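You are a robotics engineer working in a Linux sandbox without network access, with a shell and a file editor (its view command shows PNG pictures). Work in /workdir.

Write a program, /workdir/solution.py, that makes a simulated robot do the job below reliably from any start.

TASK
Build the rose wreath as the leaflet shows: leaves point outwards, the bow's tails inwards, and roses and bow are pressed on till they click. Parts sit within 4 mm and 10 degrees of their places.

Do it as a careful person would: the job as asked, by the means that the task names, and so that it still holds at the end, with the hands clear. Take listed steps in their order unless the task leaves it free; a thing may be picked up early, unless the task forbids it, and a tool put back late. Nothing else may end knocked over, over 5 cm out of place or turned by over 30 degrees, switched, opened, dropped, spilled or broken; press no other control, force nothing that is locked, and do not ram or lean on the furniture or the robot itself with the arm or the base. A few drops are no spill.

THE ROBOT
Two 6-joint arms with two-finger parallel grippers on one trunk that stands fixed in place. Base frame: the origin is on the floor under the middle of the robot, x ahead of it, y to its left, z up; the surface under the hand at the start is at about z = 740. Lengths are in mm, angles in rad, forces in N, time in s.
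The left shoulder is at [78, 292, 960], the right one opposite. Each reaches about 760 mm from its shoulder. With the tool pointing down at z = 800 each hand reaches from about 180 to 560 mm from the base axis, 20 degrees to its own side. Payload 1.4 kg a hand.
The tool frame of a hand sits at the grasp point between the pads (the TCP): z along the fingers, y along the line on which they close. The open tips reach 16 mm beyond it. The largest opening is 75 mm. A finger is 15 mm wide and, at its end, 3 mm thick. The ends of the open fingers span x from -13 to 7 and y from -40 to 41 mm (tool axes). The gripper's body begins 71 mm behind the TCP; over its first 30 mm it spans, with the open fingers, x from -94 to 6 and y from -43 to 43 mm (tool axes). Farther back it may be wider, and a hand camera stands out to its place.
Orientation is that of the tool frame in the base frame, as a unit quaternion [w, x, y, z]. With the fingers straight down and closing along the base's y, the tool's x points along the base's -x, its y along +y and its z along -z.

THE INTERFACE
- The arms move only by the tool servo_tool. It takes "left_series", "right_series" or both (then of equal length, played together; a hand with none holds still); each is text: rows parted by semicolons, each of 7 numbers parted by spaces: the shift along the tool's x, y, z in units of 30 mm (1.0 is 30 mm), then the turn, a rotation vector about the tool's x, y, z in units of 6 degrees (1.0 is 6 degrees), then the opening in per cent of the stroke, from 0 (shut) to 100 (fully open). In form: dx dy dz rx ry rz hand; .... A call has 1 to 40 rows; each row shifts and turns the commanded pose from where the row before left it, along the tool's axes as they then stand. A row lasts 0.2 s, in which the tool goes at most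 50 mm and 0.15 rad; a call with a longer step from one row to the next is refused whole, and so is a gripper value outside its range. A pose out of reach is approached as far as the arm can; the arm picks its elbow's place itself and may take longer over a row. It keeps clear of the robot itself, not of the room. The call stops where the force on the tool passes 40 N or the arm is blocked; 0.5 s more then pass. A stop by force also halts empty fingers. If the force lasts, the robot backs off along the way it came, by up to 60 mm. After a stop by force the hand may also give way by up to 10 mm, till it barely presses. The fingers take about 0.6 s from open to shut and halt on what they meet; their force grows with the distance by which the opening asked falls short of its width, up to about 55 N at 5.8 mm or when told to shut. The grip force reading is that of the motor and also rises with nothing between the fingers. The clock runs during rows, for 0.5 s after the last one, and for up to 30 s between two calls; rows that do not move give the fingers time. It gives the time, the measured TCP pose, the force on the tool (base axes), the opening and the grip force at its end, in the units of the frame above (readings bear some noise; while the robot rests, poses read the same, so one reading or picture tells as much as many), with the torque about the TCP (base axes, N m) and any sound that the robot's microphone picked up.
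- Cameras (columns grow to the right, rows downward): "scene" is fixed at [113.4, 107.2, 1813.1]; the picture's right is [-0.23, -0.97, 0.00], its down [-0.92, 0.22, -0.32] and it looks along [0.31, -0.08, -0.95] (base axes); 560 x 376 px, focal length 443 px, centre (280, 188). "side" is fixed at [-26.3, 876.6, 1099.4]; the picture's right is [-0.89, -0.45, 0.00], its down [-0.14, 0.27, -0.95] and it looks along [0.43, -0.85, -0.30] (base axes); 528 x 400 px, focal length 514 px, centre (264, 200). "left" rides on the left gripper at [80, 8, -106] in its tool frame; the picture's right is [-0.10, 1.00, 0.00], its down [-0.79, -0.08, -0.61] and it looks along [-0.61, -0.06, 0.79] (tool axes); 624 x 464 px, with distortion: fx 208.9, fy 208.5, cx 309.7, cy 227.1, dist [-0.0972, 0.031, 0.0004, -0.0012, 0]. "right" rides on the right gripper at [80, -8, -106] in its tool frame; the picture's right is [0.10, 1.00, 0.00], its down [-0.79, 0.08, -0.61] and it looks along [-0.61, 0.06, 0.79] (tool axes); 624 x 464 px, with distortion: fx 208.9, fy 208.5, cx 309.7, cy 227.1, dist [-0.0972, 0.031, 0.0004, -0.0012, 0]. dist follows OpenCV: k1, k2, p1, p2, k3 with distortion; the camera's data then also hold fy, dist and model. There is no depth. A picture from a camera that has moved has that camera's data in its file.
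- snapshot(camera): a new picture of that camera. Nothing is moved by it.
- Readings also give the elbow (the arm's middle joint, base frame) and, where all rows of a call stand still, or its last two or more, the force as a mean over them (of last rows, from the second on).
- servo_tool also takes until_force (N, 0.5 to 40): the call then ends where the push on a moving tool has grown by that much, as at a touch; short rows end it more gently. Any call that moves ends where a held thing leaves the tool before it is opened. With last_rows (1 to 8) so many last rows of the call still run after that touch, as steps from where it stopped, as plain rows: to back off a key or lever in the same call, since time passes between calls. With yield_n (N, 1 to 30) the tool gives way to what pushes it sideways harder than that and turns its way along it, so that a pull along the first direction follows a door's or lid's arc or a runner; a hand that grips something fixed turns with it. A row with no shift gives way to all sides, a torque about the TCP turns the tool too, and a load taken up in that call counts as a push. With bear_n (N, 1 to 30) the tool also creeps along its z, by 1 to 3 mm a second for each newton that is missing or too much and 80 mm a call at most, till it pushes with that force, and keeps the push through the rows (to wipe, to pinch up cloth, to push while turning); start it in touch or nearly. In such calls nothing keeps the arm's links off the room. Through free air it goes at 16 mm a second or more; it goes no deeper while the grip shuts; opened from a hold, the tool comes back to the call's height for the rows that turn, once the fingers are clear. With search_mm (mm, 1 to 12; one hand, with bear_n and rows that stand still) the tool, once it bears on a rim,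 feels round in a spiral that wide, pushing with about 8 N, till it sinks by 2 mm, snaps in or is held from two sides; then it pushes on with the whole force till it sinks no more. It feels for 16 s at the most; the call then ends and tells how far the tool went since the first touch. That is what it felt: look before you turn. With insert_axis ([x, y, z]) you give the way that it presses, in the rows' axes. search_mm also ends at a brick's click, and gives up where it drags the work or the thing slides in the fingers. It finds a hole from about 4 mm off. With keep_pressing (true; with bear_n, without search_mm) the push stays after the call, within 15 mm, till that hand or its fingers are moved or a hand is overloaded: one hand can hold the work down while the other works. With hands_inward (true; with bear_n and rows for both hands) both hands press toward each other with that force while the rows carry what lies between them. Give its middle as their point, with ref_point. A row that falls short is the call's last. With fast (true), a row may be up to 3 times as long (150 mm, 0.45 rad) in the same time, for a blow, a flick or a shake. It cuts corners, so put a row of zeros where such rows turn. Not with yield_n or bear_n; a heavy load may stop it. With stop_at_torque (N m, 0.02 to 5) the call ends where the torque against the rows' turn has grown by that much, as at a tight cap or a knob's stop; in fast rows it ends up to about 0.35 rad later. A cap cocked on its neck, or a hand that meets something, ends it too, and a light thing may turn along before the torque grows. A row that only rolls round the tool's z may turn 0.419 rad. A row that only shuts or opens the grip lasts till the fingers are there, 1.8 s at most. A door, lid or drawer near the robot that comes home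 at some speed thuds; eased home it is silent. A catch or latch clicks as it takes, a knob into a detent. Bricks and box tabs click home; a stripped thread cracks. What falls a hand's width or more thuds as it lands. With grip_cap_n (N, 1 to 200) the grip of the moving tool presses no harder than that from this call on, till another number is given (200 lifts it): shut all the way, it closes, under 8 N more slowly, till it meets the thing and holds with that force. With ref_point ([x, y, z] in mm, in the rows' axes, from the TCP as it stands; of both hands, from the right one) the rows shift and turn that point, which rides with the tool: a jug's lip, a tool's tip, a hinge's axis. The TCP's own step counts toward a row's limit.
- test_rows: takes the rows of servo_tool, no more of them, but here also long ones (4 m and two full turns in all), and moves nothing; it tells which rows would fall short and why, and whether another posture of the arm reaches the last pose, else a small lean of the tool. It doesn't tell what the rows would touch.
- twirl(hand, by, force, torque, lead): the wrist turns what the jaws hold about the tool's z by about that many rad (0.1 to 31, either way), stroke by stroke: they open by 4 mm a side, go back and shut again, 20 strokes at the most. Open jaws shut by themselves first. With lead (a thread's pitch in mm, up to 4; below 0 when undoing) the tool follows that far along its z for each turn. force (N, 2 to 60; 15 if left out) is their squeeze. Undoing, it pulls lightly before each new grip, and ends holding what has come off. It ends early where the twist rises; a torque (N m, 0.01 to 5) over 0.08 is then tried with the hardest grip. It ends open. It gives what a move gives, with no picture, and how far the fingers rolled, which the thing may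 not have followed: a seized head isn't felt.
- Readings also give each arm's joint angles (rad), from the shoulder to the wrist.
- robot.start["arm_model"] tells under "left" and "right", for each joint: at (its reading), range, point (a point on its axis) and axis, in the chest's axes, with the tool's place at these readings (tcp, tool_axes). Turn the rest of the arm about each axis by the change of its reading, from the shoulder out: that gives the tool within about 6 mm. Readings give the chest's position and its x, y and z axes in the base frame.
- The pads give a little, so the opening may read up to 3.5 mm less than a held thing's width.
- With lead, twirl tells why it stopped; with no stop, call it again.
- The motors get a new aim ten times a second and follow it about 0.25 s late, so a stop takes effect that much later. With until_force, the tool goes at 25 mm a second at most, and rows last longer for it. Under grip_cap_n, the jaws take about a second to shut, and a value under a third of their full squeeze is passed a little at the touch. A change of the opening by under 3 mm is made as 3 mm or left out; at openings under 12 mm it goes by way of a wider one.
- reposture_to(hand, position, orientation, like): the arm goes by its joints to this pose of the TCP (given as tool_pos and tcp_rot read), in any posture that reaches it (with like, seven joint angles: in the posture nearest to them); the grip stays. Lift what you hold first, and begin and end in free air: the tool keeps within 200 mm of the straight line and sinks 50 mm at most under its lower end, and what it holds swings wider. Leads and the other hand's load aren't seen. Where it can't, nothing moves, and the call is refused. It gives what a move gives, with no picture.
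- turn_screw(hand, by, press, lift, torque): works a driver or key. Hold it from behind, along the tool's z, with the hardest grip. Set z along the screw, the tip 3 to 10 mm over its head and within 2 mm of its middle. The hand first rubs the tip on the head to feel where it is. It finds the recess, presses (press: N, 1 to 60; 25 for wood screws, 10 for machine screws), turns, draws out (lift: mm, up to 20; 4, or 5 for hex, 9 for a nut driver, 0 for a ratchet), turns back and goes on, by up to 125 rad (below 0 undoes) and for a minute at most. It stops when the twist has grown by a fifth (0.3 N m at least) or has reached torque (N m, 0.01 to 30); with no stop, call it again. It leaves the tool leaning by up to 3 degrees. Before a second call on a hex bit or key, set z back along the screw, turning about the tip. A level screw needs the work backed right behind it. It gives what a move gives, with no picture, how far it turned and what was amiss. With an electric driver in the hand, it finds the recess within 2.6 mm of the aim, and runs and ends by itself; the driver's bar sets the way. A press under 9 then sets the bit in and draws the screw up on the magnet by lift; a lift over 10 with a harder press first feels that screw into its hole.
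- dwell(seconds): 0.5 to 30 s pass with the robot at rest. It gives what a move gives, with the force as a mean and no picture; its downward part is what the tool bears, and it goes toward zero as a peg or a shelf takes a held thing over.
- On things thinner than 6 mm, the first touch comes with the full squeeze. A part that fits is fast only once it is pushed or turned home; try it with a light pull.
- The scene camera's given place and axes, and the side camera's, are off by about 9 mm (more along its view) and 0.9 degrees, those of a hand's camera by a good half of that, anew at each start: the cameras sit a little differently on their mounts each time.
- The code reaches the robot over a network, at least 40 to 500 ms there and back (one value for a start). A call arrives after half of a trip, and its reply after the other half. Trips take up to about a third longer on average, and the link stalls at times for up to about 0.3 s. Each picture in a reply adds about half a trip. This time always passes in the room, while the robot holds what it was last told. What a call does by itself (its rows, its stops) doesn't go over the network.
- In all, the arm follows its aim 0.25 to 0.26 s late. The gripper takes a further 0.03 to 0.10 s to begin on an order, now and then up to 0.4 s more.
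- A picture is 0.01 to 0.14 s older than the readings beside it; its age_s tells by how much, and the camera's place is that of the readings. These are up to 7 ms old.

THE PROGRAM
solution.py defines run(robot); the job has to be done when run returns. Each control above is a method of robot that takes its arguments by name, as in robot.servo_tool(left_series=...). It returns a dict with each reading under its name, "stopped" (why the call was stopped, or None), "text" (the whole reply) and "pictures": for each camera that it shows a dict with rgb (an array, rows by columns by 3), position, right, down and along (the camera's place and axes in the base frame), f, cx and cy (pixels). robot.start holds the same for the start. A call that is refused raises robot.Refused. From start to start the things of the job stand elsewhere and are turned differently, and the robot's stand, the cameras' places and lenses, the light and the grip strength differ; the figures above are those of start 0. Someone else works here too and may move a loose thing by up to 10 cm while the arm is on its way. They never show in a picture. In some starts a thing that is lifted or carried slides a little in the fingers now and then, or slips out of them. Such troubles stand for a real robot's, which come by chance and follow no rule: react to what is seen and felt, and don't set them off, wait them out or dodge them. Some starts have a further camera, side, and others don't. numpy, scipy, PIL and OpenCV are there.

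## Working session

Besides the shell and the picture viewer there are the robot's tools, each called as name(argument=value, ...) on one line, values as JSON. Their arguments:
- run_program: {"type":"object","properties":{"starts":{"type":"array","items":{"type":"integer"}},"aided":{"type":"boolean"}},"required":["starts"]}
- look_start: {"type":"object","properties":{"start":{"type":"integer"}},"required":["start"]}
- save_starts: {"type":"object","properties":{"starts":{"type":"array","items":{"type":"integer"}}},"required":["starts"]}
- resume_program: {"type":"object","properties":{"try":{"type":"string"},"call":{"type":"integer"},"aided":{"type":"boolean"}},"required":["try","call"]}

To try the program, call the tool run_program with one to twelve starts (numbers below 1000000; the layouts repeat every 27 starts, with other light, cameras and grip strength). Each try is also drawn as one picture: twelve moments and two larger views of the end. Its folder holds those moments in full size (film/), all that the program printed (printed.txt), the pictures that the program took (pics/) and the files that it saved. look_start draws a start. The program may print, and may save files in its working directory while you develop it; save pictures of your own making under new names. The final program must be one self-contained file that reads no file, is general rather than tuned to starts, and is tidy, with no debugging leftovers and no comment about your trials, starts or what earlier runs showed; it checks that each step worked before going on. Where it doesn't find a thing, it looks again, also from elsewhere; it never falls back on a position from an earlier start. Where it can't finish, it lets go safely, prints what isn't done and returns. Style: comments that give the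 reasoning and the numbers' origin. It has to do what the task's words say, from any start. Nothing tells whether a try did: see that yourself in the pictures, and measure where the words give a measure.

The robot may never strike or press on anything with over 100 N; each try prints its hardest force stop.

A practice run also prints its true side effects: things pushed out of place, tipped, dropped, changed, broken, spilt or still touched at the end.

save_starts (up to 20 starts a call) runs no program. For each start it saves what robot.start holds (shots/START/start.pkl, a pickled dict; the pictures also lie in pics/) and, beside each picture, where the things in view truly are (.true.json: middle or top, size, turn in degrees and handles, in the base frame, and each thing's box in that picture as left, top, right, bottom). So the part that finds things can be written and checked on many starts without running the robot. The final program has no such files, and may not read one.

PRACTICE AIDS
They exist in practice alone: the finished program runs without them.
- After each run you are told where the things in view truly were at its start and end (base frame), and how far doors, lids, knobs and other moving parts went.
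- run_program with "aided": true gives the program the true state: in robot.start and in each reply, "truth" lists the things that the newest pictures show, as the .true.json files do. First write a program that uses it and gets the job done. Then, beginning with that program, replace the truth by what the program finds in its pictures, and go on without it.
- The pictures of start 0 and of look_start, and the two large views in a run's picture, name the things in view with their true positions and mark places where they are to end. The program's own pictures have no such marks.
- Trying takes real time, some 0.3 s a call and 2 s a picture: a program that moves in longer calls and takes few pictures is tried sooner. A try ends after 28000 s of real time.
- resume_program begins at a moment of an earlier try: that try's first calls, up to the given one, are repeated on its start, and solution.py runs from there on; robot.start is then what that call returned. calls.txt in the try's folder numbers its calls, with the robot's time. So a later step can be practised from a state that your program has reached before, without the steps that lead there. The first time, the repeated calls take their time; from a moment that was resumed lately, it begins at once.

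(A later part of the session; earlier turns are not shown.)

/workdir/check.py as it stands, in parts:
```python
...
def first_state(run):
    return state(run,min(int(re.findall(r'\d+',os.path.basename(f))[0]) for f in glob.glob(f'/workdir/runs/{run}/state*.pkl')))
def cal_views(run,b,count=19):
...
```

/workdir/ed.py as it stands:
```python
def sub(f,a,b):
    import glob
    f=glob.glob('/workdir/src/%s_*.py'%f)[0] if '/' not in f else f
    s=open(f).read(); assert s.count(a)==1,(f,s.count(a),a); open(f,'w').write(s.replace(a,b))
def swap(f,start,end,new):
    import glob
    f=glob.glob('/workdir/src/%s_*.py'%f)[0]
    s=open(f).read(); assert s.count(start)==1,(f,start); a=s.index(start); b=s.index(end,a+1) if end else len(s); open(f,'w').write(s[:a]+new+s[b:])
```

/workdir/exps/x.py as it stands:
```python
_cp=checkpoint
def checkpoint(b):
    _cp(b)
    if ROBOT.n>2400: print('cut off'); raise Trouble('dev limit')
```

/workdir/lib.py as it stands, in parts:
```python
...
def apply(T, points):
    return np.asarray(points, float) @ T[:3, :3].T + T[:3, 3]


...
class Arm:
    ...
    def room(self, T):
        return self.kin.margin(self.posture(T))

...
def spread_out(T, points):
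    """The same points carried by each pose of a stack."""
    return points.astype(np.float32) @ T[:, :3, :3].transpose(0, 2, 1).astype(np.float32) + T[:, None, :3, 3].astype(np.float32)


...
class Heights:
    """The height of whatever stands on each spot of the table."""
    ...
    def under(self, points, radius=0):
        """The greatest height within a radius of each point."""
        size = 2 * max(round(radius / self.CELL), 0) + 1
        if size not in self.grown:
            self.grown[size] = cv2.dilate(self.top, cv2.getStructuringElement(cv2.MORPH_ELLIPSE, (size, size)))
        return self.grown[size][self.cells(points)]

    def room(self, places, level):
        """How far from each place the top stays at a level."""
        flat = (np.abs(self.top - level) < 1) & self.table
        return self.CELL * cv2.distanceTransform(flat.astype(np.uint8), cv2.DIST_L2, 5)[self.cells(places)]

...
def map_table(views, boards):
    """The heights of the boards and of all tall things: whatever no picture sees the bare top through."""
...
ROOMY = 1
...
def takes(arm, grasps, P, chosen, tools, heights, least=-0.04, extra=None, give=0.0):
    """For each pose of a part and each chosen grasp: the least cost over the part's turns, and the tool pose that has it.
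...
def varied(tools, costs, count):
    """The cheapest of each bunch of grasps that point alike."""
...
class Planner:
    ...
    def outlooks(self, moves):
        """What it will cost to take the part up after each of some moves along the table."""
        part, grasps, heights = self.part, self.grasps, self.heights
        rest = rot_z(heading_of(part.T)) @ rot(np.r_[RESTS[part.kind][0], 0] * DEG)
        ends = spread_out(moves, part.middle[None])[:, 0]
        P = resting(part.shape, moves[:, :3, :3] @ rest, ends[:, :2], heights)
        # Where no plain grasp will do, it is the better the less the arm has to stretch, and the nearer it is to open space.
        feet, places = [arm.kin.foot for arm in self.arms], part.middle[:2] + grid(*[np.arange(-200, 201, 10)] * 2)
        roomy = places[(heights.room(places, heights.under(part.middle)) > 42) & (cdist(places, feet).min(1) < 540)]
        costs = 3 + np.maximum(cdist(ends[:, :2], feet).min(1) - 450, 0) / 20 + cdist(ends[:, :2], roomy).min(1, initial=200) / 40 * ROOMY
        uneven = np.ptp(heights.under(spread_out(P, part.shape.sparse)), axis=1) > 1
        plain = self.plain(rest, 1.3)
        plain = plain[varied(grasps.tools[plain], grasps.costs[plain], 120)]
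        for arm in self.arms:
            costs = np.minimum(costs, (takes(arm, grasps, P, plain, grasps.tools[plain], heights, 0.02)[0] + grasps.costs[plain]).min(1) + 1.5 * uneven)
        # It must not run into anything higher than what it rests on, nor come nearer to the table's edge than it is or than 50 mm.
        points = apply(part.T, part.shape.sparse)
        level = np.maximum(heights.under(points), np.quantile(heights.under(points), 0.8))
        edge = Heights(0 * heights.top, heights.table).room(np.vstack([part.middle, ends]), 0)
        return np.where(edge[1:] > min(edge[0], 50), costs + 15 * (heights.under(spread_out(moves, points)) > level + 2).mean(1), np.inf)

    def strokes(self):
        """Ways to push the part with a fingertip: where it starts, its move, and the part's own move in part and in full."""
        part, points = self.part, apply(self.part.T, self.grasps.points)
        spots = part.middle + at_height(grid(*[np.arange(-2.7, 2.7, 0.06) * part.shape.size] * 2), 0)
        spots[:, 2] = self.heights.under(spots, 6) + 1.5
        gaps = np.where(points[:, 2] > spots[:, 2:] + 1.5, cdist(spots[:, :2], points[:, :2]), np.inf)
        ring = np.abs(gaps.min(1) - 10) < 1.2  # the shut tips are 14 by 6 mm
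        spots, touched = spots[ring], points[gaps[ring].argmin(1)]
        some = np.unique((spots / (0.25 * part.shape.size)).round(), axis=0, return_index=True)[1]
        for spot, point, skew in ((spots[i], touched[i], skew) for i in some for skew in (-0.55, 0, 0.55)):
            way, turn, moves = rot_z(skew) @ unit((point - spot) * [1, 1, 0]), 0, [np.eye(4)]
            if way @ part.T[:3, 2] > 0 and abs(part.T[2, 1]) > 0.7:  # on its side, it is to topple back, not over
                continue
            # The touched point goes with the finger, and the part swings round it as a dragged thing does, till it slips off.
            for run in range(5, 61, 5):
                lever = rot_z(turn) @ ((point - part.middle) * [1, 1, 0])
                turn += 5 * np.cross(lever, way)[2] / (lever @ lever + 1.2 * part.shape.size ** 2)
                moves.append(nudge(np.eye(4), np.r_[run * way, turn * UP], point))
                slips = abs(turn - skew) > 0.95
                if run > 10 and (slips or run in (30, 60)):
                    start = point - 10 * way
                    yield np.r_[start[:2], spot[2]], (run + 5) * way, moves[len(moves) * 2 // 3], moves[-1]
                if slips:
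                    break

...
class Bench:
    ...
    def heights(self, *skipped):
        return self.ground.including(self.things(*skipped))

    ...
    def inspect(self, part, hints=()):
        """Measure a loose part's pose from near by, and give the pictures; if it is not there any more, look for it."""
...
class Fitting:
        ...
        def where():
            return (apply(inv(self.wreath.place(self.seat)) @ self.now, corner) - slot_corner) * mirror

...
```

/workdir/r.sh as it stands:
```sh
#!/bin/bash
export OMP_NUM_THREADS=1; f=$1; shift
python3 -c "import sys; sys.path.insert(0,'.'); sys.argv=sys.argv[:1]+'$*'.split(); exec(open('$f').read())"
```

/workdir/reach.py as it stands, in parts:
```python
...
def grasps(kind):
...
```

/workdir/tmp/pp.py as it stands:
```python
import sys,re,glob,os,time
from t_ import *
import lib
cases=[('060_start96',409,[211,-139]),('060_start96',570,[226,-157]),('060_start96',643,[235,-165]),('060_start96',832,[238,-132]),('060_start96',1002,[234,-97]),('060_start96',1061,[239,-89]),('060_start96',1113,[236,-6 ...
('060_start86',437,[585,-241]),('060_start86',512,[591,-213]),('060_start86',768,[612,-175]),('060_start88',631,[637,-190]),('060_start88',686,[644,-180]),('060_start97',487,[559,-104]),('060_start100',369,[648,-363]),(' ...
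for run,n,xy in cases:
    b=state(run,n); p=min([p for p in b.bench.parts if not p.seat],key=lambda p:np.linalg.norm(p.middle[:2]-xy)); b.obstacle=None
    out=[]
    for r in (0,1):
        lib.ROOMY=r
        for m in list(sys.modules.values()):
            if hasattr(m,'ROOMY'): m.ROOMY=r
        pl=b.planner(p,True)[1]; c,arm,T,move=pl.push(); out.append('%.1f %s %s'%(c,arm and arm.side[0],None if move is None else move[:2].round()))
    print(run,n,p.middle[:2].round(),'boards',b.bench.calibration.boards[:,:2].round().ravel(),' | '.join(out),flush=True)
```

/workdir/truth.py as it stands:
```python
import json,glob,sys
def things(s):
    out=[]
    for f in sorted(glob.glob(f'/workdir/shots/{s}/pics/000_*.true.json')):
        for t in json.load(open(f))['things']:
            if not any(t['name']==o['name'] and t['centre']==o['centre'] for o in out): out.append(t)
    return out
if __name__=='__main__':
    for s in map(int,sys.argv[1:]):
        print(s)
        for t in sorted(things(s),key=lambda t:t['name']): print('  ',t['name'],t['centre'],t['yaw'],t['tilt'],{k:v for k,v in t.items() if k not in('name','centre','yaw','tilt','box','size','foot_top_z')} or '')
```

```bash
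cd /workdir && cat > tmp/e.py <<'EOF'
from ed import *
swap('g','        uneven = np.ptp(','    def strokes(self)','''        # It must not run into anything higher than what it rests on; if it does, there is no telling how it will lie.
        points = apply(part.T, part.shape.sparse)
        level = np.maximum(heights.under(points), np.quantile(heights.under(points), 0.8))
        blocked = (heights.under(spread_out(moves, points)) > level + 2).mean(1)
        extra = np.where(blocked > 0.02 / ROOMY, np.inf, 1.5 * (np.ptp(heights.under(spread_out(P, part.shape.sparse)), axis=1) > 1))
        plain = self.plain(rest, 1.3)
        plain = plain[varied(grasps.tools[plain], grasps.costs[plain], 120)]
        for arm in self.arms:
            costs = np.minimum(costs, (takes(arm, grasps, P, plain, grasps.tools[plain], heights, 0.02)[0] + grasps.costs[plain]).min(1) + extra)
        # Nor must it come nearer to the table's edge than it is, or than 50 mm.
        edge = Heights(0 * heights.top, heights.table).room(np.vstack([part.middle, ends]), 0)
        return np.where(edge[1:] > min(edge[0], 50), costs + 15 * blocked, np.inf)

''')
EOF
./r.sh tmp/e.py; python3 build.py exps/dev.py exps/x.py; sed -i 's/for r in (0,1)/for r in (1e-6,1)/' tmp/pp.py; export OMP_NUM_THREADS=1; time ./r.sh tmp/pp.py
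```

```text
060_start96 409 [ 212. -139.] boards [ 352.  355.  383. -158.] 3.5 r [ 13. -32.] | 3.5 r [ 13. -32.]
060_start96 570 [ 226. -158.] boards [ 352.  355.  384. -158.] 3.3 l [ 17. -18.] | 3.3 l [ 17. -18.]
060_start96 643 [ 236. -165.] boards [ 352.  355.  384. -158.] 4.0 r [ 14. -20.] | 4.0 r [ 14. -20.]
060_start96 832 [ 238. -132.] boards [ 352.  355.  384. -158.] 5.9 l [ 12. -22.] | 11.9 l [ 12. -22.]
060_start96 1002 [234. -98.] boards [ 352.  355.  384. -158.] 5.4 l [ 14. -21.] | 10.8 l [ 14. -21.]
060_start96 1061 [240. -89.] boards [ 353.  355.  384. -158.] 5.4 r [-4. 25.] | 10.9 r [-4. 25.]
060_start96 1113 [236. -68.] boards [ 353.  355.  384. -158.] 5.1 r [-1. 25.] | 9.5 r [ 8. 34.]
060_start86 437 [ 585. -242.] boards [ 449.  384.  438. -213.] 4.0 r [10. 23.] | 4.7 r [58. 29.]
060_start86 512 [ 592. -213.] boards [ 449.  384.  438. -213.] 2.2 r [22. 21.] | 2.2 r [22. 21.]
060_start86 768 [ 612. -176.] boards [ 449.  384.  438. -213.] 2.4 r [-15.  58.] | 2.4 r [-15.  58.]
060_start88 631 [ 637. -191.] boards [ 515.  361.  493. -222.] 4.8 r [27. 48.] | 4.8 r [27. 48.]
060_start88 686 [ 644. -180.] boards [ 515.  361.  494. -222.] 4.1 r [21. 21.] | 4.1 r [21. 21.]
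060_start97 487 [ 560. -104.] boards [ 420.  322.  426. -210.] 3.7 r [-30. -18.] | 3.7 r [-30. -18.]
060_start100 369 [ 649. -363.] boards [ 446.  338.  430. -261.] 2.4 r [-10.  59.] | 2.4 r [-10.  59.]
059_start85 598 [ 734. -121.] boards [ 524.  298.  528. -306.] 17.5 r [11. 28.] | 22.5 r [11. 28.]
059_start85 906 [ 710. -100.] boards [ 525.  298.  528. -307.] 10.9 r [-53.  37.] | 13.3 r [-53.  37.]
060_start94 205 [678. 262.] boards [ 532.  243.  528. -268.] 6.2 l [ 32. -57.] | 6.2 l [ 32. -57.]
060_start82 141 [610. 335.] boards [ 472.  378.  479. -222.] 5.3 l [ 51. -31.] | 5.3 l [ 51. -31.]
real	1m8.544s
user	1m5.240s
sys	0m3.246s
```

```bash
cd /workdir && cp src_060/g_grasps.py src/g_grasps.py && python3 build.py exps/dev.py exps/x.py && diff -r src src_060 | grep -c '^[<>]' && cat > tmp/m.py <<'EOF'
from check import *
import inspect
print(inspect.getsource(cal_views)[:900])
EOF
./r.sh tmp/m.py; ls tmp/*.py | tail -40 | tr '\n' ' '
```

```text
33
def cal_views(run,b,count=19):
    snaps=[int(l.split()[0]) for l in open(f'/workdir/runs/{run}/calls.txt') if 'snapshot' in l]
    files=sorted(glob.glob(f'/workdir/runs/{run}/pics/*.png'),key=lambda f:int(os.path.basename(f).split('_')[0]))[-len(snaps):]
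    bench=b.bench; views=[View(picture(run,snaps[0]),bench.scene_pose,*bench.tints['scene'])]
    for c,f in list(zip(snaps,files))[1:count]:
        p=picture(run,c); arm=bench.arms['right' in f]; v=View(p,None,*bench.tints[arm.side]); v.arm,v.width=arm,75
        v.q=arm.kin.inverse(camera_pose(p)@inv(arm.mount))
        v.slack=next((s[2] for s in bench.calibration.sights if np.abs(s[1]-v.q).max()<1e-3),np.zeros(6))
        bench.calibration.place(v); views.append(v)
    return views

tmp/body.py tmp/body2.py tmp/body3.py tmp/body4.py tmp/dbg.py tmp/e.py tmp/edge.py tmp/i1.py tmp/i2.py tmp/i3.py tmp/lib_before.py tmp/lib_old.py tmp/m.py tmp/pp.py tmp/t.py tmp/t1.py tmp/t2.py tmp/t3.py tmp/t4.py tmp/t5.py tmp/t6.py tmp/t7.py tmp/v.py tmp/v1.py tmp/v2.py tmp/v3.py tmp/v4.py tmp/wit.py 
```

```bash
cd /workdir && cat > tmp/m.py <<'EOF'
from check import *
run='060_start95'; b=first_state(run); vs=cal_views(run,b)
g=map_table(vs,b.bench.calibration.boards)
print('old',b.bench.ground.under(np.array([[303,22.]]),10),'new',g.under(np.array([[303,22.]]),10))
d=(g.top!=b.bench.ground.top); print(d.sum(), (g.top>800).sum(), (b.bench.ground.top>800).sum())
EOF
export OMP_NUM_THREADS=1; ./r.sh tmp/m.py; cp -r src src_061
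```

```text
old [830.] new [740.]
4700 73330 73930
```

run_program(starts=[101,103,104,106,107,108,109,110,111,112,122,123], aided=true)

```text
start 101: the program ran to its end; ended at 2456 s after 1220 calls; force stops 0; side effects: none; picture: runs/061_start101/film.png
truly, at the start (base frame, mm): looped wreath arc middle [549.0, 151.0, 751.0], turned -75.0 degrees; plain wreath arc middle [531.0, 308.0, 762.0], turned -28.0 degrees; plain wreath arc middle [435.0, 434.0, 765.0], turned -103.0 degrees; plain wreath arc middle [369.0, 449.0, 765.0], turned -103.0 degrees; leaf sprig middle [687.0, -223.0, 742.0], turned 66.0 degrees; leaf sprig middle [477.0, -160.0, 759.0], turned 0.0 degrees; leaf sprig middle [463.0, 26.0, 742.0], turned 112.0 degrees; leaf sprig middle [562.0, -146.0, 749.0], turned -159.0 degrees; leaf sprig middle [422.0, -340.0, 742.0], turned -9.0 degrees; wreath rose middle [284.0, -68.0, 758.0], turned 43.0 degrees; wreath rose middle [491.0, -335.0, 756.0], turned 67.0 degrees; wreath rose middle [381.0, -107.0, 770.0], turned 76.0 degrees; wreath rose middle [350.0, 48.0, 756.0], turned -59.0 degrees; wreath rose middle [541.0, 0.0, 756.0], turned -34.0 degrees; wreath rose middle [281.0, -287.0, 756.0], turned 15.0 degrees; satin bow middle [308.0, 562.0, 768.0], turned -159.0 degrees
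truly, at the end (base frame, mm): looped wreath arc middle [296.0, 130.0, 751.0], turned 58.0 degrees; plain wreath arc middle [426.0, 43.0, 751.0], turned -123.0 degrees; plain wreath arc middle [407.0, 141.0, 751.0], turned -32.0 degrees; plain wreath arc middle [329.0, 25.0, 751.0], turned 147.0 degrees; leaf sprig middle [460.0, 23.0, 759.0], turned -33.0 degrees; leaf sprig middle [427.0, 175.0, 759.0], turned 58.0 degrees; leaf sprig middle [309.0, -9.0, 759.0], turned -123.0 degrees; leaf sprig middle [259.0, 91.0, 759.0], turned 176.0 degrees; leaf sprig middle [314.0, 177.0, 759.0], turned 120.0 degrees; wreath rose middle [302.0, 37.0, 770.0], turned 44.0 degrees; wreath rose middle [435.0, 128.0, 770.0], turned -22.0 degrees; wreath rose middle [413.0, 16.0, 770.0], turned 117.0 degrees; wreath rose middle [382.0, 162.0, 770.0], turned -122.0 degrees; wreath rose middle [448.0, 68.0, 770.0], turned 1.0 degrees; wreath rose middle [355.0, 4.0, 770.0], turned 149.0 degrees; satin bow middle [316.0, 116.0, 769.0], turned 58.0 degrees
Setback: stopped in row 6 (left hand): the held thing left the tool; the commanded pose is now the measured one
The wreath is built.
GOOD 2.3 mm 1 deg

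start 103: the program ran to its end; ended at 2396 s after 1317 calls; force stops 0; side effects: none; picture: runs/061_start103/film.png
truly, at the start (base frame, mm): looped wreath arc middle [531.0, 8.0, 751.0], turned -116.0 degrees; plain wreath arc middle [506.0, 256.0, 762.0], turned 36.0 degrees; plain wreath arc middle [388.0, 271.0, 765.0], turned -87.0 degrees; plain wreath arc middle [320.0, 267.0, 765.0], turned -87.0 degrees; leaf sprig middle [587.0, -371.0, 742.0], turned 3.0 degrees; leaf sprig middle [427.0, -310.0, 759.0], turned 0.0 degrees; leaf sprig middle [257.0, -441.0, 742.0], turned -14.0 degrees; leaf sprig middle [344.0, -98.0, 742.0], turned 162.0 degrees; leaf sprig middle [421.0, -144.0, 742.0], turned -141.0 degrees; wreath rose middle [253.0, -255.0, 770.0], turned -31.0 degrees; wreath rose middle [578.0, -246.0, 756.0], turned -180.0 degrees; wreath rose middle [352.0, -310.0, 770.0], turned -90.0 degrees; wreath rose middle [346.0, -484.0, 756.0], turned 105.0 degrees; wreath rose middle [221.0, 36.0, 756.0], turned -126.0 degrees; wreath rose middle [495.0, -449.0, 756.0], turned -10.0 degrees; satin bow middle [414.0, 90.0, 754.0], turned -89.0 degrees
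truly, at the end (base frame, mm): looped wreath arc middle [436.0, 2.0, 751.0], turned -93.0 degrees; plain wreath arc middle [355.0, 78.0, 751.0], turned -4.0 degrees; plain wreath arc middle [344.0, -61.0, 751.0], turned 176.0 degrees; plain wreath arc middle [280.0, 15.0, 751.0], turned 86.0 degrees; leaf sprig middle [449.0, 54.0, 759.0], turned 25.0 degrees; leaf sprig middle [357.0, 117.0, 759.0], turned 86.0 degrees; leaf sprig middle [443.0, -49.0, 759.0], turned -31.0 degrees; leaf sprig middle [241.0, 17.0, 759.0], turned 176.0 degrees; leaf sprig middle [342.0, -101.0, 759.0], turned -94.0 degrees; wreath rose middle [278.0, 45.0, 770.0], turned -50.0 degrees; wreath rose middle [385.0, 80.0, 770.0], turned -122.0 degrees; wreath rose middle [314.0, -63.0, 770.0], turned -59.0 degrees; wreath rose middle [323.0, 84.0, 770.0], turned 87.0 degrees; wreath rose middle [274.0, -17.0, 770.0], turned 43.0 degrees; wreath rose middle [376.0, -68.0, 770.0], turned 96.0 degrees; satin bow middle [411.0, 4.0, 769.0], turned -93.0 degrees
Setback: stopped in row 5 (right hand): the held thing left the tool; the commanded pose is now the measured one
Setback: stopped in row 1 (right hand): the held thing left the tool; the commanded pose is now the measured one
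The wreath is built.
GOOD 2.2 mm 1 deg

start 104: the program ran to its end; ended at 2375 s after 1108 calls; force stops 0; side effects: none; picture: runs/061_start104/film.png
truly, at the start (base frame, mm): looped wreath arc middle [528.0, 30.0, 751.0], turned 61.0 degrees; plain wreath arc middle [608.0, 262.0, 751.0], turned -77.0 degrees; plain wreath arc middle [435.0, 350.0, 765.0], turned -94.0 degrees; plain wreath arc middle [367.0, 355.0, 765.0], turned -94.0 degrees; leaf sprig middle [606.0, -304.0, 742.0], turned -73.0 degrees; leaf sprig middle [477.0, -210.0, 759.0], turned 0.0 degrees; leaf sprig middle [357.0, -401.0, 742.0], turned 160.0 degrees; leaf sprig middle [594.0, -376.0, 742.0], turned -162.0 degrees; leaf sprig middle [462.0, -385.0, 742.0], turned -15.0 degrees; wreath rose middle [380.0, 179.0, 756.0], turned 157.0 degrees; wreath rose middle [272.0, -303.0, 756.0], turned -70.0 degrees; wreath rose middle [398.0, -223.0, 770.0], turned -131.0 degrees; wreath rose middle [305.0, -162.0, 770.0], turned 161.0 degrees; wreath rose middle [305.0, 38.0, 756.0], turned -68.0 degrees; wreath rose middle [378.0, -49.0, 756.0], turned 73.0 degrees; satin bow middle [283.0, 134.0, 754.0], turned 46.0 degrees
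truly, at the end (base frame, mm): looped wreath arc middle [372.0, 115.0, 751.0], turned -18.0 degrees; plain wreath arc middle [278.0, 57.0, 751.0], turned 71.0 degrees; plain wreath arc middle [409.0, 9.0, 751.0], turned -109.0 degrees; plain wreath arc middle [319.0, -32.0, 751.0], turned 161.0 degrees; leaf sprig middle [325.0, 141.0, 759.0], turned 100.0 degrees; leaf sprig middle [447.0, -2.0, 759.0], turned -19.0 degrees; leaf sprig middle [307.0, -70.0, 759.0], turned -109.0 degrees; leaf sprig middle [240.0, 68.0, 759.0], turned 161.0 degrees; leaf sprig middle [422.0, 109.0, 759.0], turned 44.0 degrees; wreath rose middle [289.0, -27.0, 770.0], turned -167.0 degrees; wreath rose middle [403.0, -20.0, 770.0], turned -159.0 degrees; wreath rose middle [283.0, 87.0, 770.0], turned 172.0 degrees; wreath rose middle [423.0, 39.0, 770.0], turned 167.0 degrees; wreath rose middle [264.0, 27.0, 770.0], turned 88.0 degrees; wreath rose middle [348.0, -47.0, 770.0], turned 102.0 degrees; satin bow middle [362.0, 92.0, 769.0], turned -19.0 degrees
The wreath is built.
GOOD 2.4 mm 1 deg

start 106: the program ran to its end; ended at 2107 s after 1292 calls; force stops 0; side effects: none; picture: runs/061_start106/film.png
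truly, at the start (base frame, mm): looped wreath arc middle [595.0, 166.0, 751.0], turned -94.0 degrees; plain wreath arc middle [614.0, 370.0, 765.0], turned 82.0 degrees; plain wreath arc middle [517.0, 417.0, 765.0], turned -97.0 degrees; plain wreath arc middle [449.0, 426.0, 765.0], turned -97.0 degrees; leaf sprig middle [475.0, 191.0, 742.0], turned -155.0 degrees; leaf sprig middle [547.0, -128.0, 759.0], turned 3.0 degrees; leaf sprig middle [582.0, -234.0, 749.0], turned 139.0 degrees; leaf sprig middle [389.0, 84.0, 742.0], turned 169.0 degrees; leaf sprig middle [478.0, 51.0, 742.0], turned 118.0 degrees; wreath rose middle [316.0, -84.0, 756.0], turned 105.0 degrees; wreath rose middle [547.0, -33.0, 770.0], turned 77.0 degrees; wreath rose middle [472.0, -131.0, 770.0], turned -87.0 degrees; wreath rose middle [311.0, -173.0, 756.0], turned 172.0 degrees; wreath rose middle [618.0, 15.0, 756.0], turned -54.0 degrees; wreath rose middle [376.0, -323.0, 756.0], turned 47.0 degrees; satin bow middle [465.0, 293.0, 760.0], turned -96.0 degrees
truly, at the end (base frame, mm): looped wreath arc middle [352.0, 180.0, 751.0], turned 31.0 degrees; plain wreath arc middle [336.0, 70.0, 751.0], turned 121.0 degrees; plain wreath arc middle [457.0, 140.0, 751.0], turned -59.0 degrees; plain wreath arc middle [431.0, 44.0, 751.0], turned -149.0 degrees; leaf sprig middle [303.0, 48.0, 759.0], turned -149.0 degrees; leaf sprig middle [302.0, 161.0, 759.0], turned 149.0 degrees; leaf sprig middle [452.0, 11.0, 759.0], turned -59.0 degrees; leaf sprig middle [389.0, 214.0, 759.0], turned 93.0 degrees; leaf sprig middle [490.0, 161.0, 759.0], turned 31.0 degrees; wreath rose middle [475.0, 116.0, 770.0], turned -112.0 degrees; wreath rose middle [317.0, 94.0, 770.0],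 turned 126.0 degrees; wreath rose middle [407.0, 25.0, 770.0], turned -69.0 degrees; wreath rose middle [461.0, 57.0, 770.0], turned 129.0 degrees; wreath rose middle [443.0, 170.0, 770.0], turned -4.0 degrees; wreath rose middle [349.0, 40.0, 770.0], turned -48.0 degrees; satin bow middle [364.0, 158.0, 769.0], turned 32.0 degrees
Setback: the leaf does not go into its slot
The wreath is built.
GOOD 1.2 mm 1 deg

start 107: the program ran to its end; ended at 2007 s after 1077 calls; force stops 0; side effects: none; picture: runs/061_start107/film.png
truly, at the start (base frame, mm): looped wreath arc middle [636.0, 88.0, 751.0], turned -124.0 degrees; plain wreath arc middle [642.0, 404.0, 762.0], turned 159.0 degrees; plain wreath arc middle [517.0, 391.0, 765.0], turned -101.0 degrees; plain wreath arc middle [450.0, 404.0, 765.0], turned -101.0 degrees; leaf sprig middle [559.0, -310.0, 742.0], turned -176.0 degrees; leaf sprig middle [527.0, -160.0, 759.0], turned 0.0 degrees; leaf sprig middle [303.0, -71.0, 741.0], turned -144.0 degrees; leaf sprig middle [485.0, 23.0, 742.0], turned -145.0 degrees; leaf sprig middle [467.0, -327.0, 742.0], turned -157.0 degrees; wreath rose middle [359.0, 23.0, 756.0], turned 19.0 degrees; wreath rose middle [314.0, -194.0, 756.0], turned 113.0 degrees; wreath rose middle [437.0, -108.0, 770.0], turned -74.0 degrees; wreath rose middle [642.0, -57.0, 756.0], turned 159.0 degrees; wreath rose middle [400.0, 119.0, 756.0], turned -75.0 degrees; wreath rose middle [394.0, -213.0, 770.0], turned 175.0 degrees; satin bow middle [317.0, 339.0, 761.0], turned -162.0 degrees
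truly, at the end (base frame, mm): looped wreath arc middle [448.0, 143.0, 751.0], turned -42.0 degrees; plain wreath arc middle [441.0, 32.0, 751.0], turned -131.0 degrees; plain wreath arc middle [339.0, 127.0, 751.0], turned 48.0 degrees; plain wreath arc middle [342.0, 28.0, 751.0], turned 138.0 degrees; leaf sprig middle [308.0, 152.0, 759.0], turned 138.0 degrees; leaf sprig middle [491.0, 117.0, 759.0], turned 20.0 degrees; leaf sprig middle [317.0, -2.0, 759.0], turned -132.0 degrees; leaf sprig middle [415.0, 186.0, 759.0], turned 76.0 degrees; leaf sprig middle [471.0, 7.0, 759.0], turned -41.0 degrees; wreath rose middle [424.0, 7.0, 770.0], turned -25.0 degrees; wreath rose middle [317.0, 46.0, 770.0], turned 122.0 degrees; wreath rose middle [355.0, 152.0, 770.0], turned 2.0 degrees; wreath rose middle [363.0, 3.0, 770.0], turned 108.0 degrees; wreath rose middle [465.0, 54.0, 770.0], turned 119.0 degrees; wreath rose middle [314.0, 105.0, 770.0], turned -91.0 degrees; satin bow middle [430.0, 126.0, 769.0], turned -42.0 degrees
Setback: the looped arc is not where it was
Setback: the orange rose is not seen in the fingers
The wreath is built.
GOOD 1.3 mm 1 deg

start 108: the program ran to its end; ended at 2066 s after 1044 calls; force stops 0; side effects: none; picture: runs/061_start108/film.png
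truly, at the start (base frame, mm): looped wreath arc middle [584.0, 93.0, 751.0], turned -84.0 degrees; plain wreath arc middle [593.0, 306.0, 757.0], turned -77.0 degrees; plain wreath arc middle [460.0, 399.0, 765.0], turned -90.0 degrees; plain wreath arc middle [370.0, 463.0, 765.0], turned -108.0 degrees; leaf sprig middle [457.0, 239.0, 742.0], turned 67.0 degrees; leaf sprig middle [477.0, -160.0, 759.0], turned 0.0 degrees; leaf sprig middle [280.0, -104.0, 749.0], turned 7.0 degrees; leaf sprig middle [616.0, -58.0, 742.0], turned 74.0 degrees; leaf sprig middle [603.0, -300.0, 742.0], turned -58.0 degrees; wreath rose middle [343.0, 71.0, 756.0], turned -41.0 degrees; wreath rose middle [365.0, -329.0, 756.0], turned 51.0 degrees; wreath rose middle [402.0, -160.0, 770.0], turned -90.0 degrees; wreath rose middle [354.0, -253.0, 770.0], turned -13.0 degrees; wreath rose middle [266.0, -32.0, 756.0], turned 49.0 degrees; wreath rose middle [267.0, -286.0, 756.0], turned 55.0 degrees; satin bow middle [298.0, 231.0, 754.0], turned -148.0 degrees
truly, at the end (base frame, mm): looped wreath arc middle [477.0, 73.0, 751.0], turned -89.0 degrees; plain wreath arc middle [321.0, 75.0, 751.0], turned 91.0 degrees; plain wreath arc middle [390.0, 144.0, 751.0], turned 1.0 degrees; plain wreath arc middle [391.0, 4.0, 751.0], turned -180.0 degrees; leaf sprig middle [389.0, 183.0, 759.0], turned 91.0 degrees; leaf sprig middle [488.0, 23.0, 759.0], turned -27.0 degrees; leaf sprig middle [282.0, 73.0, 759.0], turned -179.0 degrees; leaf sprig middle [392.0, -35.0, 759.0], turned -90.0 degrees; leaf sprig middle [487.0, 125.0, 759.0], turned 29.0 degrees; wreath rose middle [420.0, 148.0, 770.0], turned 165.0 degrees; wreath rose middle [361.0, 0.0, 770.0], turned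 -105.0 degrees; wreath rose middle [316.0, 105.0, 770.0], turned 2.0 degrees; wreath rose middle [423.0, 0.0, 770.0], turned -86.0 degrees; wreath rose middle [358.0, 147.0, 770.0], turned 0.0 degrees; wreath rose middle [318.0, 42.0, 770.0], turned 123.0 degrees; satin bow middle [453.0, 74.0, 769.0], turned -90.0 degrees
The wreath is built.
GOOD 2.2 mm 1 deg

start 109: the program ran to its end; ended at 1931 s after 1025 calls; force stops 0; side effects: none; picture: runs/061_start109/film.png
truly, at the start (base frame, mm): looped wreath arc middle [612.0, 96.0, 751.0], turned 34.0 degrees; plain wreath arc middle [596.0, 347.0, 764.0], turned -78.0 degrees; plain wreath arc middle [488.0, 388.0, 765.0], turned -86.0 degrees; plain wreath arc middle [420.0, 384.0, 765.0], turned -86.0 degrees; leaf sprig middle [438.0, 44.0, 742.0], turned 73.0 degrees; leaf sprig middle [527.0, -210.0, 759.0], turned 0.0 degrees; leaf sprig middle [436.0, -366.0, 742.0], turned 153.0 degrees; leaf sprig middle [317.0, -127.0, 742.0], turned -65.0 degrees; leaf sprig middle [671.0, -52.0, 742.0], turned -145.0 degrees; wreath rose middle [367.0, -300.0, 770.0], turned -150.0 degrees; wreath rose middle [363.0, -38.0, 756.0], turned -156.0 degrees; wreath rose middle [453.0, -273.0, 770.0], turned 119.0 degrees; wreath rose middle [559.0, -45.0, 756.0], turned -36.0 degrees; wreath rose middle [404.0, 127.0, 756.0], turned -53.0 degrees; wreath rose middle [585.0, -111.0, 770.0], turned -91.0 degrees; satin bow middle [304.0, 393.0, 756.0], turned 152.0 degrees
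truly, at the end (base frame, mm): looped wreath arc middle [473.0, 48.0, 751.0], turned -89.0 degrees; plain wreath arc middle [386.0, 117.0, 751.0], turned 1.0 degrees; plain wreath arc middle [387.0, -23.0, 751.0], turned -179.0 degrees; plain wreath arc middle [318.0, 47.0, 751.0], turned 91.0 degrees; leaf sprig middle [278.0, 45.0, 759.0], turned -179.0 degrees; leaf sprig middle [484.0, -2.0, 759.0], turned -27.0 degrees; leaf sprig middle [389.0, -62.0, 759.0], turned -89.0 degrees; leaf sprig middle [384.0, 156.0, 759.0], turned 91.0 degrees; leaf sprig middle [482.0, 100.0, 759.0], turned 29.0 degrees; wreath rose middle [357.0, -27.0, 770.0], turned -102.0 degrees; wreath rose middle [416.0, 122.0, 770.0], turned -142.0 degrees; wreath rose middle [313.0, 77.0, 770.0], turned -59.0 degrees; wreath rose middle [314.0, 14.0, 770.0], turned -124.0 degrees; wreath rose middle [354.0, 120.0, 770.0], turned 110.0 degrees; wreath rose middle [420.0, -26.0, 770.0], turned -129.0 degrees; satin bow middle [448.0, 49.0, 769.0], turned -90.0 degrees
The wreath is built.
GOOD 1.8 mm 1 deg

start 110: the program ran to its end; ended at 2096 s after 1154 calls; force stops 0; side effects: none; picture: runs/061_start110/film.png
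truly, at the start (base frame, mm): looped wreath arc middle [635.0, 62.0, 751.0], turned -83.0 degrees; plain wreath arc middle [619.0, 278.0, 761.0], turned 165.0 degrees; plain wreath arc middle [511.0, 369.0, 765.0], turned -107.0 degrees; plain wreath arc middle [446.0, 389.0, 765.0], turned -107.0 degrees; leaf sprig middle [531.0, -84.0, 750.0], turned -19.0 degrees; leaf sprig middle [527.0, -210.0, 759.0], turned 0.0 degrees; leaf sprig middle [627.0, -289.0, 749.0], turned 174.0 degrees; leaf sprig middle [419.0, 24.0, 742.0], turned 21.0 degrees; leaf sprig middle [370.0, -422.0, 742.0], turned -47.0 degrees; wreath rose middle [345.0, 38.0, 756.0], turned 169.0 degrees; wreath rose middle [487.0, -389.0, 756.0], turned -154.0 degrees; wreath rose middle [417.0, -232.0, 770.0], turned 45.0 degrees; wreath rose middle [438.0, -57.0, 756.0], turned 116.0 degrees; wreath rose middle [594.0, -141.0, 770.0], turned -160.0 degrees; wreath rose middle [587.0, -360.0, 756.0], turned 18.0 degrees; satin bow middle [325.0, 399.0, 756.0], turned -9.0 degrees
truly, at the end (base frame, mm): looped wreath arc middle [451.0, 37.0, 751.0], turned -92.0 degrees; plain wreath arc middle [296.0, 44.0, 751.0], turned 88.0 degrees; plain wreath arc middle [369.0, 110.0, 751.0], turned -2.0 degrees; plain wreath arc middle [362.0, -29.0, 751.0], turned 178.0 degrees; leaf sprig middle [257.0, 44.0, 759.0], turned 178.0 degrees; leaf sprig middle [368.0, 150.0, 759.0], turned 88.0 degrees; leaf sprig middle [361.0, -69.0, 759.0], turned -92.0 degrees; leaf sprig middle [462.0, 89.0, 759.0], turned 26.0 degrees; leaf sprig middle [460.0, -13.0, 759.0], turned -30.0 degrees; wreath rose middle [399.0, 113.0, 770.0], turned 17.0 degrees; wreath rose middle [293.0, 74.0, 770.0],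 turned -163.0 degrees; wreath rose middle [332.0, -32.0, 770.0], turned -99.0 degrees; wreath rose middle [394.0, -34.0, 770.0], turned -135.0 degrees; wreath rose middle [336.0, 115.0, 770.0], turned 139.0 degrees; wreath rose middle [291.0, 11.0, 770.0], turned 41.0 degrees; satin bow middle [426.0, 39.0, 769.0], turned -92.0 degrees
The wreath is built.
GOOD 1.7 mm 0 deg

start 111: the program ran to its end; ended at 2427 s after 1267 calls; force stops 0; side effects: none; picture: runs/061_start111/film.png
truly, at the start (base frame, mm): looped wreath arc middle [519.0, -13.0, 751.0], turned 80.0 degrees; plain wreath arc middle [544.0, 260.0, 765.0], turned 98.0 degrees; plain wreath arc middle [468.0, 235.0, 765.0], turned 98.0 degrees; plain wreath arc middle [391.0, 266.0, 765.0], turned -85.0 degrees; leaf sprig middle [394.0, 65.0, 742.0], turned -86.0 degrees; leaf sprig middle [477.0, -310.0, 759.0], turned 0.0 degrees; leaf sprig middle [595.0, -174.0, 742.0], turned 138.0 degrees; leaf sprig middle [293.0, -460.0, 742.0], turned -127.0 degrees; leaf sprig middle [417.0, -509.0, 742.0], turned -60.0 degrees; wreath rose middle [616.0, -365.0, 756.0], turned 27.0 degrees; wreath rose middle [253.0, -302.0, 756.0], turned 29.0 degrees; wreath rose middle [385.0, -330.0, 770.0], turned -107.0 degrees; wreath rose middle [361.0, -43.0, 756.0], turned -113.0 degrees; wreath rose middle [266.0, -222.0, 756.0], turned -135.0 degrees; wreath rose middle [260.0, -75.0, 756.0], turned 125.0 degrees; satin bow middle [309.0, 90.0, 754.0], turned -3.0 degrees
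truly, at the end (base frame, mm): looped wreath arc middle [383.0, 75.0, 751.0], turned -31.0 degrees; plain wreath arc middle [279.0, 39.0, 751.0], turned 59.0 degrees; plain wreath arc middle [300.0, -57.0, 751.0], turned 149.0 degrees; plain wreath arc middle [397.0, -35.0, 751.0], turned -121.0 degrees; leaf sprig middle [343.0, 110.0, 759.0], turned 87.0 degrees; leaf sprig middle [432.0, -54.0, 759.0], turned -31.0 degrees; leaf sprig middle [281.0, -92.0, 759.0], turned -121.0 degrees; leaf sprig middle [244.0, 59.0, 759.0], turned 149.0 degrees; leaf sprig middle [431.0, 58.0, 759.0], turned 31.0 degrees; wreath rose middle [291.0, 67.0, 770.0], turned 114.0 degrees; wreath rose middle [385.0, -63.0, 770.0], turned -56.0 degrees; wreath rose middle [273.0, -45.0, 770.0], turned 126.0 degrees; wreath rose middle [258.0, 14.0, 770.0], turned 89.0 degrees; wreath rose middle [326.0, -78.0, 770.0], turned -172.0 degrees; wreath rose middle [417.0, -9.0, 770.0], turned -61.0 degrees; satin bow middle [369.0, 54.0, 769.0], turned -31.0 degrees
Setback: stopped in row 6 (right hand): the held thing left the tool; the commanded pose is now the measured one
Setback: the leaf does not sit in its place
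The wreath is built.
GOOD 1.4 mm 0 deg

start 112: the program ran to its end; ended at 2646 s after 1295 calls; force stops 0; side effects: none; picture: runs/061_start112/film.png
truly, at the start (base frame, mm): looped wreath arc middle [667.0, 16.0, 751.0], turned -39.0 degrees; plain wreath arc middle [656.0, 368.0, 763.0], turned -77.0 degrees; plain wreath arc middle [559.0, 295.0, 765.0], turned -82.0 degrees; plain wreath arc middle [492.0, 286.0, 765.0], turned -82.0 degrees; leaf sprig middle [488.0, 47.0, 742.0], turned -40.0 degrees; leaf sprig middle [577.0, -310.0, 759.0], turned 0.0 degrees; leaf sprig middle [738.0, -128.0, 742.0], turned -42.0 degrees; leaf sprig middle [520.0, -491.0, 742.0], turned 99.0 degrees; leaf sprig middle [601.0, -123.0, 742.0], turned 117.0 degrees; wreath rose middle [723.0, -438.0, 756.0], turned -149.0 degrees; wreath rose middle [379.0, -382.0, 756.0], turned 110.0 degrees; wreath rose middle [502.0, -310.0, 770.0], turned -90.0 degrees; wreath rose middle [497.0, -221.0, 770.0], turned -116.0 degrees; wreath rose middle [486.0, -111.0, 756.0], turned -132.0 degrees; wreath rose middle [359.0, -187.0, 756.0], turned 6.0 degrees; satin bow middle [529.0, 152.0, 759.0], turned -61.0 degrees
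truly, at the end (base frame, mm): looped wreath arc middle [506.0, -57.0, 751.0], turned -96.0 degrees; plain wreath arc middle [430.0, 23.0, 751.0], turned -6.0 degrees; plain wreath arc middle [412.0, -116.0, 751.0], turned 174.0 degrees; plain wreath arc middle [352.0, -38.0, 751.0], turned 84.0 degrees; leaf sprig middle [522.0, -6.0, 759.0], turned 22.0 degrees; leaf sprig middle [433.0, 62.0, 759.0], turned 84.0 degrees; leaf sprig middle [511.0, -108.0, 759.0], turned -34.0 degrees; leaf sprig middle [409.0, -155.0, 759.0], turned -96.0 degrees; leaf sprig middle [313.0, -35.0, 759.0], turned 174.0 degrees; wreath rose middle [461.0, 23.0, 770.0], turned 164.0 degrees; wreath rose middle [382.0, -117.0, 770.0], turned 42.0 degrees; wreath rose middle [351.0, -8.0, 770.0], turned -154.0 degrees; wreath rose middle [444.0, -124.0, 770.0], turned 140.0 degrees; wreath rose middle [345.0, -70.0, 770.0], turned 59.0 degrees; wreath rose middle [398.0, 30.0, 770.0], turned 154.0 degrees; satin bow middle [482.0, -53.0, 769.0], turned -97.0 degrees
Setback: no free way for the right arm
The wreath is built.
GOOD 1.5 mm 1 deg

start 122: the program ran to its end; ended at 2436 s after 1210 calls; force stops 0; side effects: none; picture: runs/061_start122/film.png
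truly, at the start (base frame, mm): looped wreath arc middle [600.0, 50.0, 751.0], turned -14.0 degrees; plain wreath arc middle [329.0, 196.0, 761.0], turned 76.0 degrees; plain wreath arc middle [479.0, 343.0, 765.0], turned -81.0 degrees; plain wreath arc middle [412.0, 333.0, 765.0], turned -81.0 degrees; leaf sprig middle [505.0, 148.0, 742.0], turned 1.0 degrees; leaf sprig middle [527.0, -260.0, 759.0], turned 0.0 degrees; leaf sprig middle [351.0, -426.0, 742.0], turned -139.0 degrees; leaf sprig middle [425.0, 112.0, 742.0], turned 73.0 degrees; leaf sprig middle [422.0, -31.0, 742.0], turned -176.0 degrees; wreath rose middle [303.0, 22.0, 756.0], turned 85.0 degrees; wreath rose middle [515.0, -92.0, 756.0], turned 158.0 degrees; wreath rose middle [452.0, -260.0, 770.0], turned -90.0 degrees; wreath rose middle [662.0, -128.0, 756.0], turned 48.0 degrees; wreath rose middle [441.0, -433.0, 756.0], turned -156.0 degrees; wreath rose middle [679.0, -286.0, 756.0], turned 44.0 degrees; satin bow middle [593.0, 226.0, 757.0], turned 177.0 degrees
truly, at the end (base frame, mm): looped wreath arc middle [464.0, -8.0, 751.0], turned -94.0 degrees; plain wreath arc middle [308.0, 5.0, 751.0], turned 85.0 degrees; plain wreath arc middle [385.0, 68.0, 751.0], turned -3.0 degrees; plain wreath arc middle [371.0, -71.0, 751.0], turned 176.0 degrees; leaf sprig middle [269.0, 7.0, 759.0], turned 175.0 degrees; leaf sprig middle [471.0, -58.0, 759.0], turned -32.0 degrees; leaf sprig middle [478.0, 44.0, 759.0], turned 24.0 degrees; leaf sprig middle [386.0, 108.0, 759.0], turned 87.0 degrees; leaf sprig middle [370.0, -110.0, 759.0], turned -94.0 degrees; wreath rose middle [415.0, 70.0, 770.0], turned -48.0 degrees; wreath rose middle [307.0, 35.0, 770.0], turned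 -118.0 degrees; wreath rose middle [341.0, -73.0, 770.0], turned -49.0 degrees; wreath rose middle [404.0, -77.0, 770.0], turned 52.0 degrees; wreath rose middle [301.0, -27.0, 770.0], turned 80.0 degrees; wreath rose middle [352.0, 74.0, 770.0], turned 78.0 degrees; satin bow middle [440.0, -4.0, 769.0], turned -95.0 degrees
The wreath is built.
GOOD 1.5 mm 1 deg

start 123: the program ran to its end; ended at 2248 s after 1210 calls; force stops 0; side effects: none; picture: runs/061_start123/film.png
truly, at the start (base frame, mm): looped wreath arc middle [500.0, 90.0, 751.0], turned 66.0 degrees; plain wreath arc middle [313.0, 167.0, 751.0], turned -75.0 degrees; plain wreath arc middle [384.0, 347.0, 765.0], turned -95.0 degrees; plain wreath arc middle [317.0, 354.0, 765.0], turned -95.0 degrees; leaf sprig middle [576.0, -295.0, 742.0], turned -89.0 degrees; leaf sprig middle [427.0, -160.0, 759.0], turned 0.0 degrees; leaf sprig middle [396.0, 53.0, 742.0], turned 7.0 degrees; leaf sprig middle [209.0, -138.0, 742.0], turned -178.0 degrees; leaf sprig middle [563.0, -35.0, 742.0], turned 49.0 degrees; wreath rose middle [414.0, -78.0, 770.0], turned -69.0 degrees; wreath rose middle [360.0, -343.0, 756.0], turned -178.0 degrees; wreath rose middle [383.0, -217.0, 770.0], turned 82.0 degrees; wreath rose middle [257.0, -310.0, 756.0], turned 13.0 degrees; wreath rose middle [282.0, 44.0, 756.0], turned 90.0 degrees; wreath rose middle [298.0, -225.0, 770.0], turned 171.0 degrees; satin bow middle [468.0, 213.0, 762.0], turned 82.0 degrees
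truly, at the end (base frame, mm): looped wreath arc middle [428.0, 71.0, 751.0], turned -90.0 degrees; plain wreath arc middle [344.0, 143.0, 751.0], turned -1.0 degrees; plain wreath arc middle [273.0, 76.0, 751.0], turned 90.0 degrees; plain wreath arc middle [340.0, 4.0, 751.0], turned 178.0 degrees; leaf sprig middle [438.0, 21.0, 759.0], turned -28.0 degrees; leaf sprig middle [344.0, 183.0, 759.0], turned 89.0 degrees; leaf sprig middle [439.0, 123.0, 759.0], turned 28.0 degrees; leaf sprig middle [233.0, 75.0, 759.0], turned 180.0 degrees; leaf sprig middle [341.0, -36.0, 759.0], turned -92.0 degrees; wreath rose middle [374.0, 147.0, 770.0], turned -163.0 degrees; wreath rose middle [310.0, 0.0, 770.0], turned 67.0 degrees; wreath rose middle [269.0, 106.0, 770.0], turned -122.0 degrees; wreath rose middle [269.0, 43.0, 770.0], turned 25.0 degrees; wreath rose middle [312.0, 148.0, 770.0], turned -176.0 degrees; wreath rose middle [373.0, -1.0, 770.0], turned 141.0 degrees; satin bow middle [404.0, 72.0, 769.0], turned -90.0 degrees
Setback: the bow is not where it was
The wreath is built.
GOOD 2.8 mm 2 deg
```

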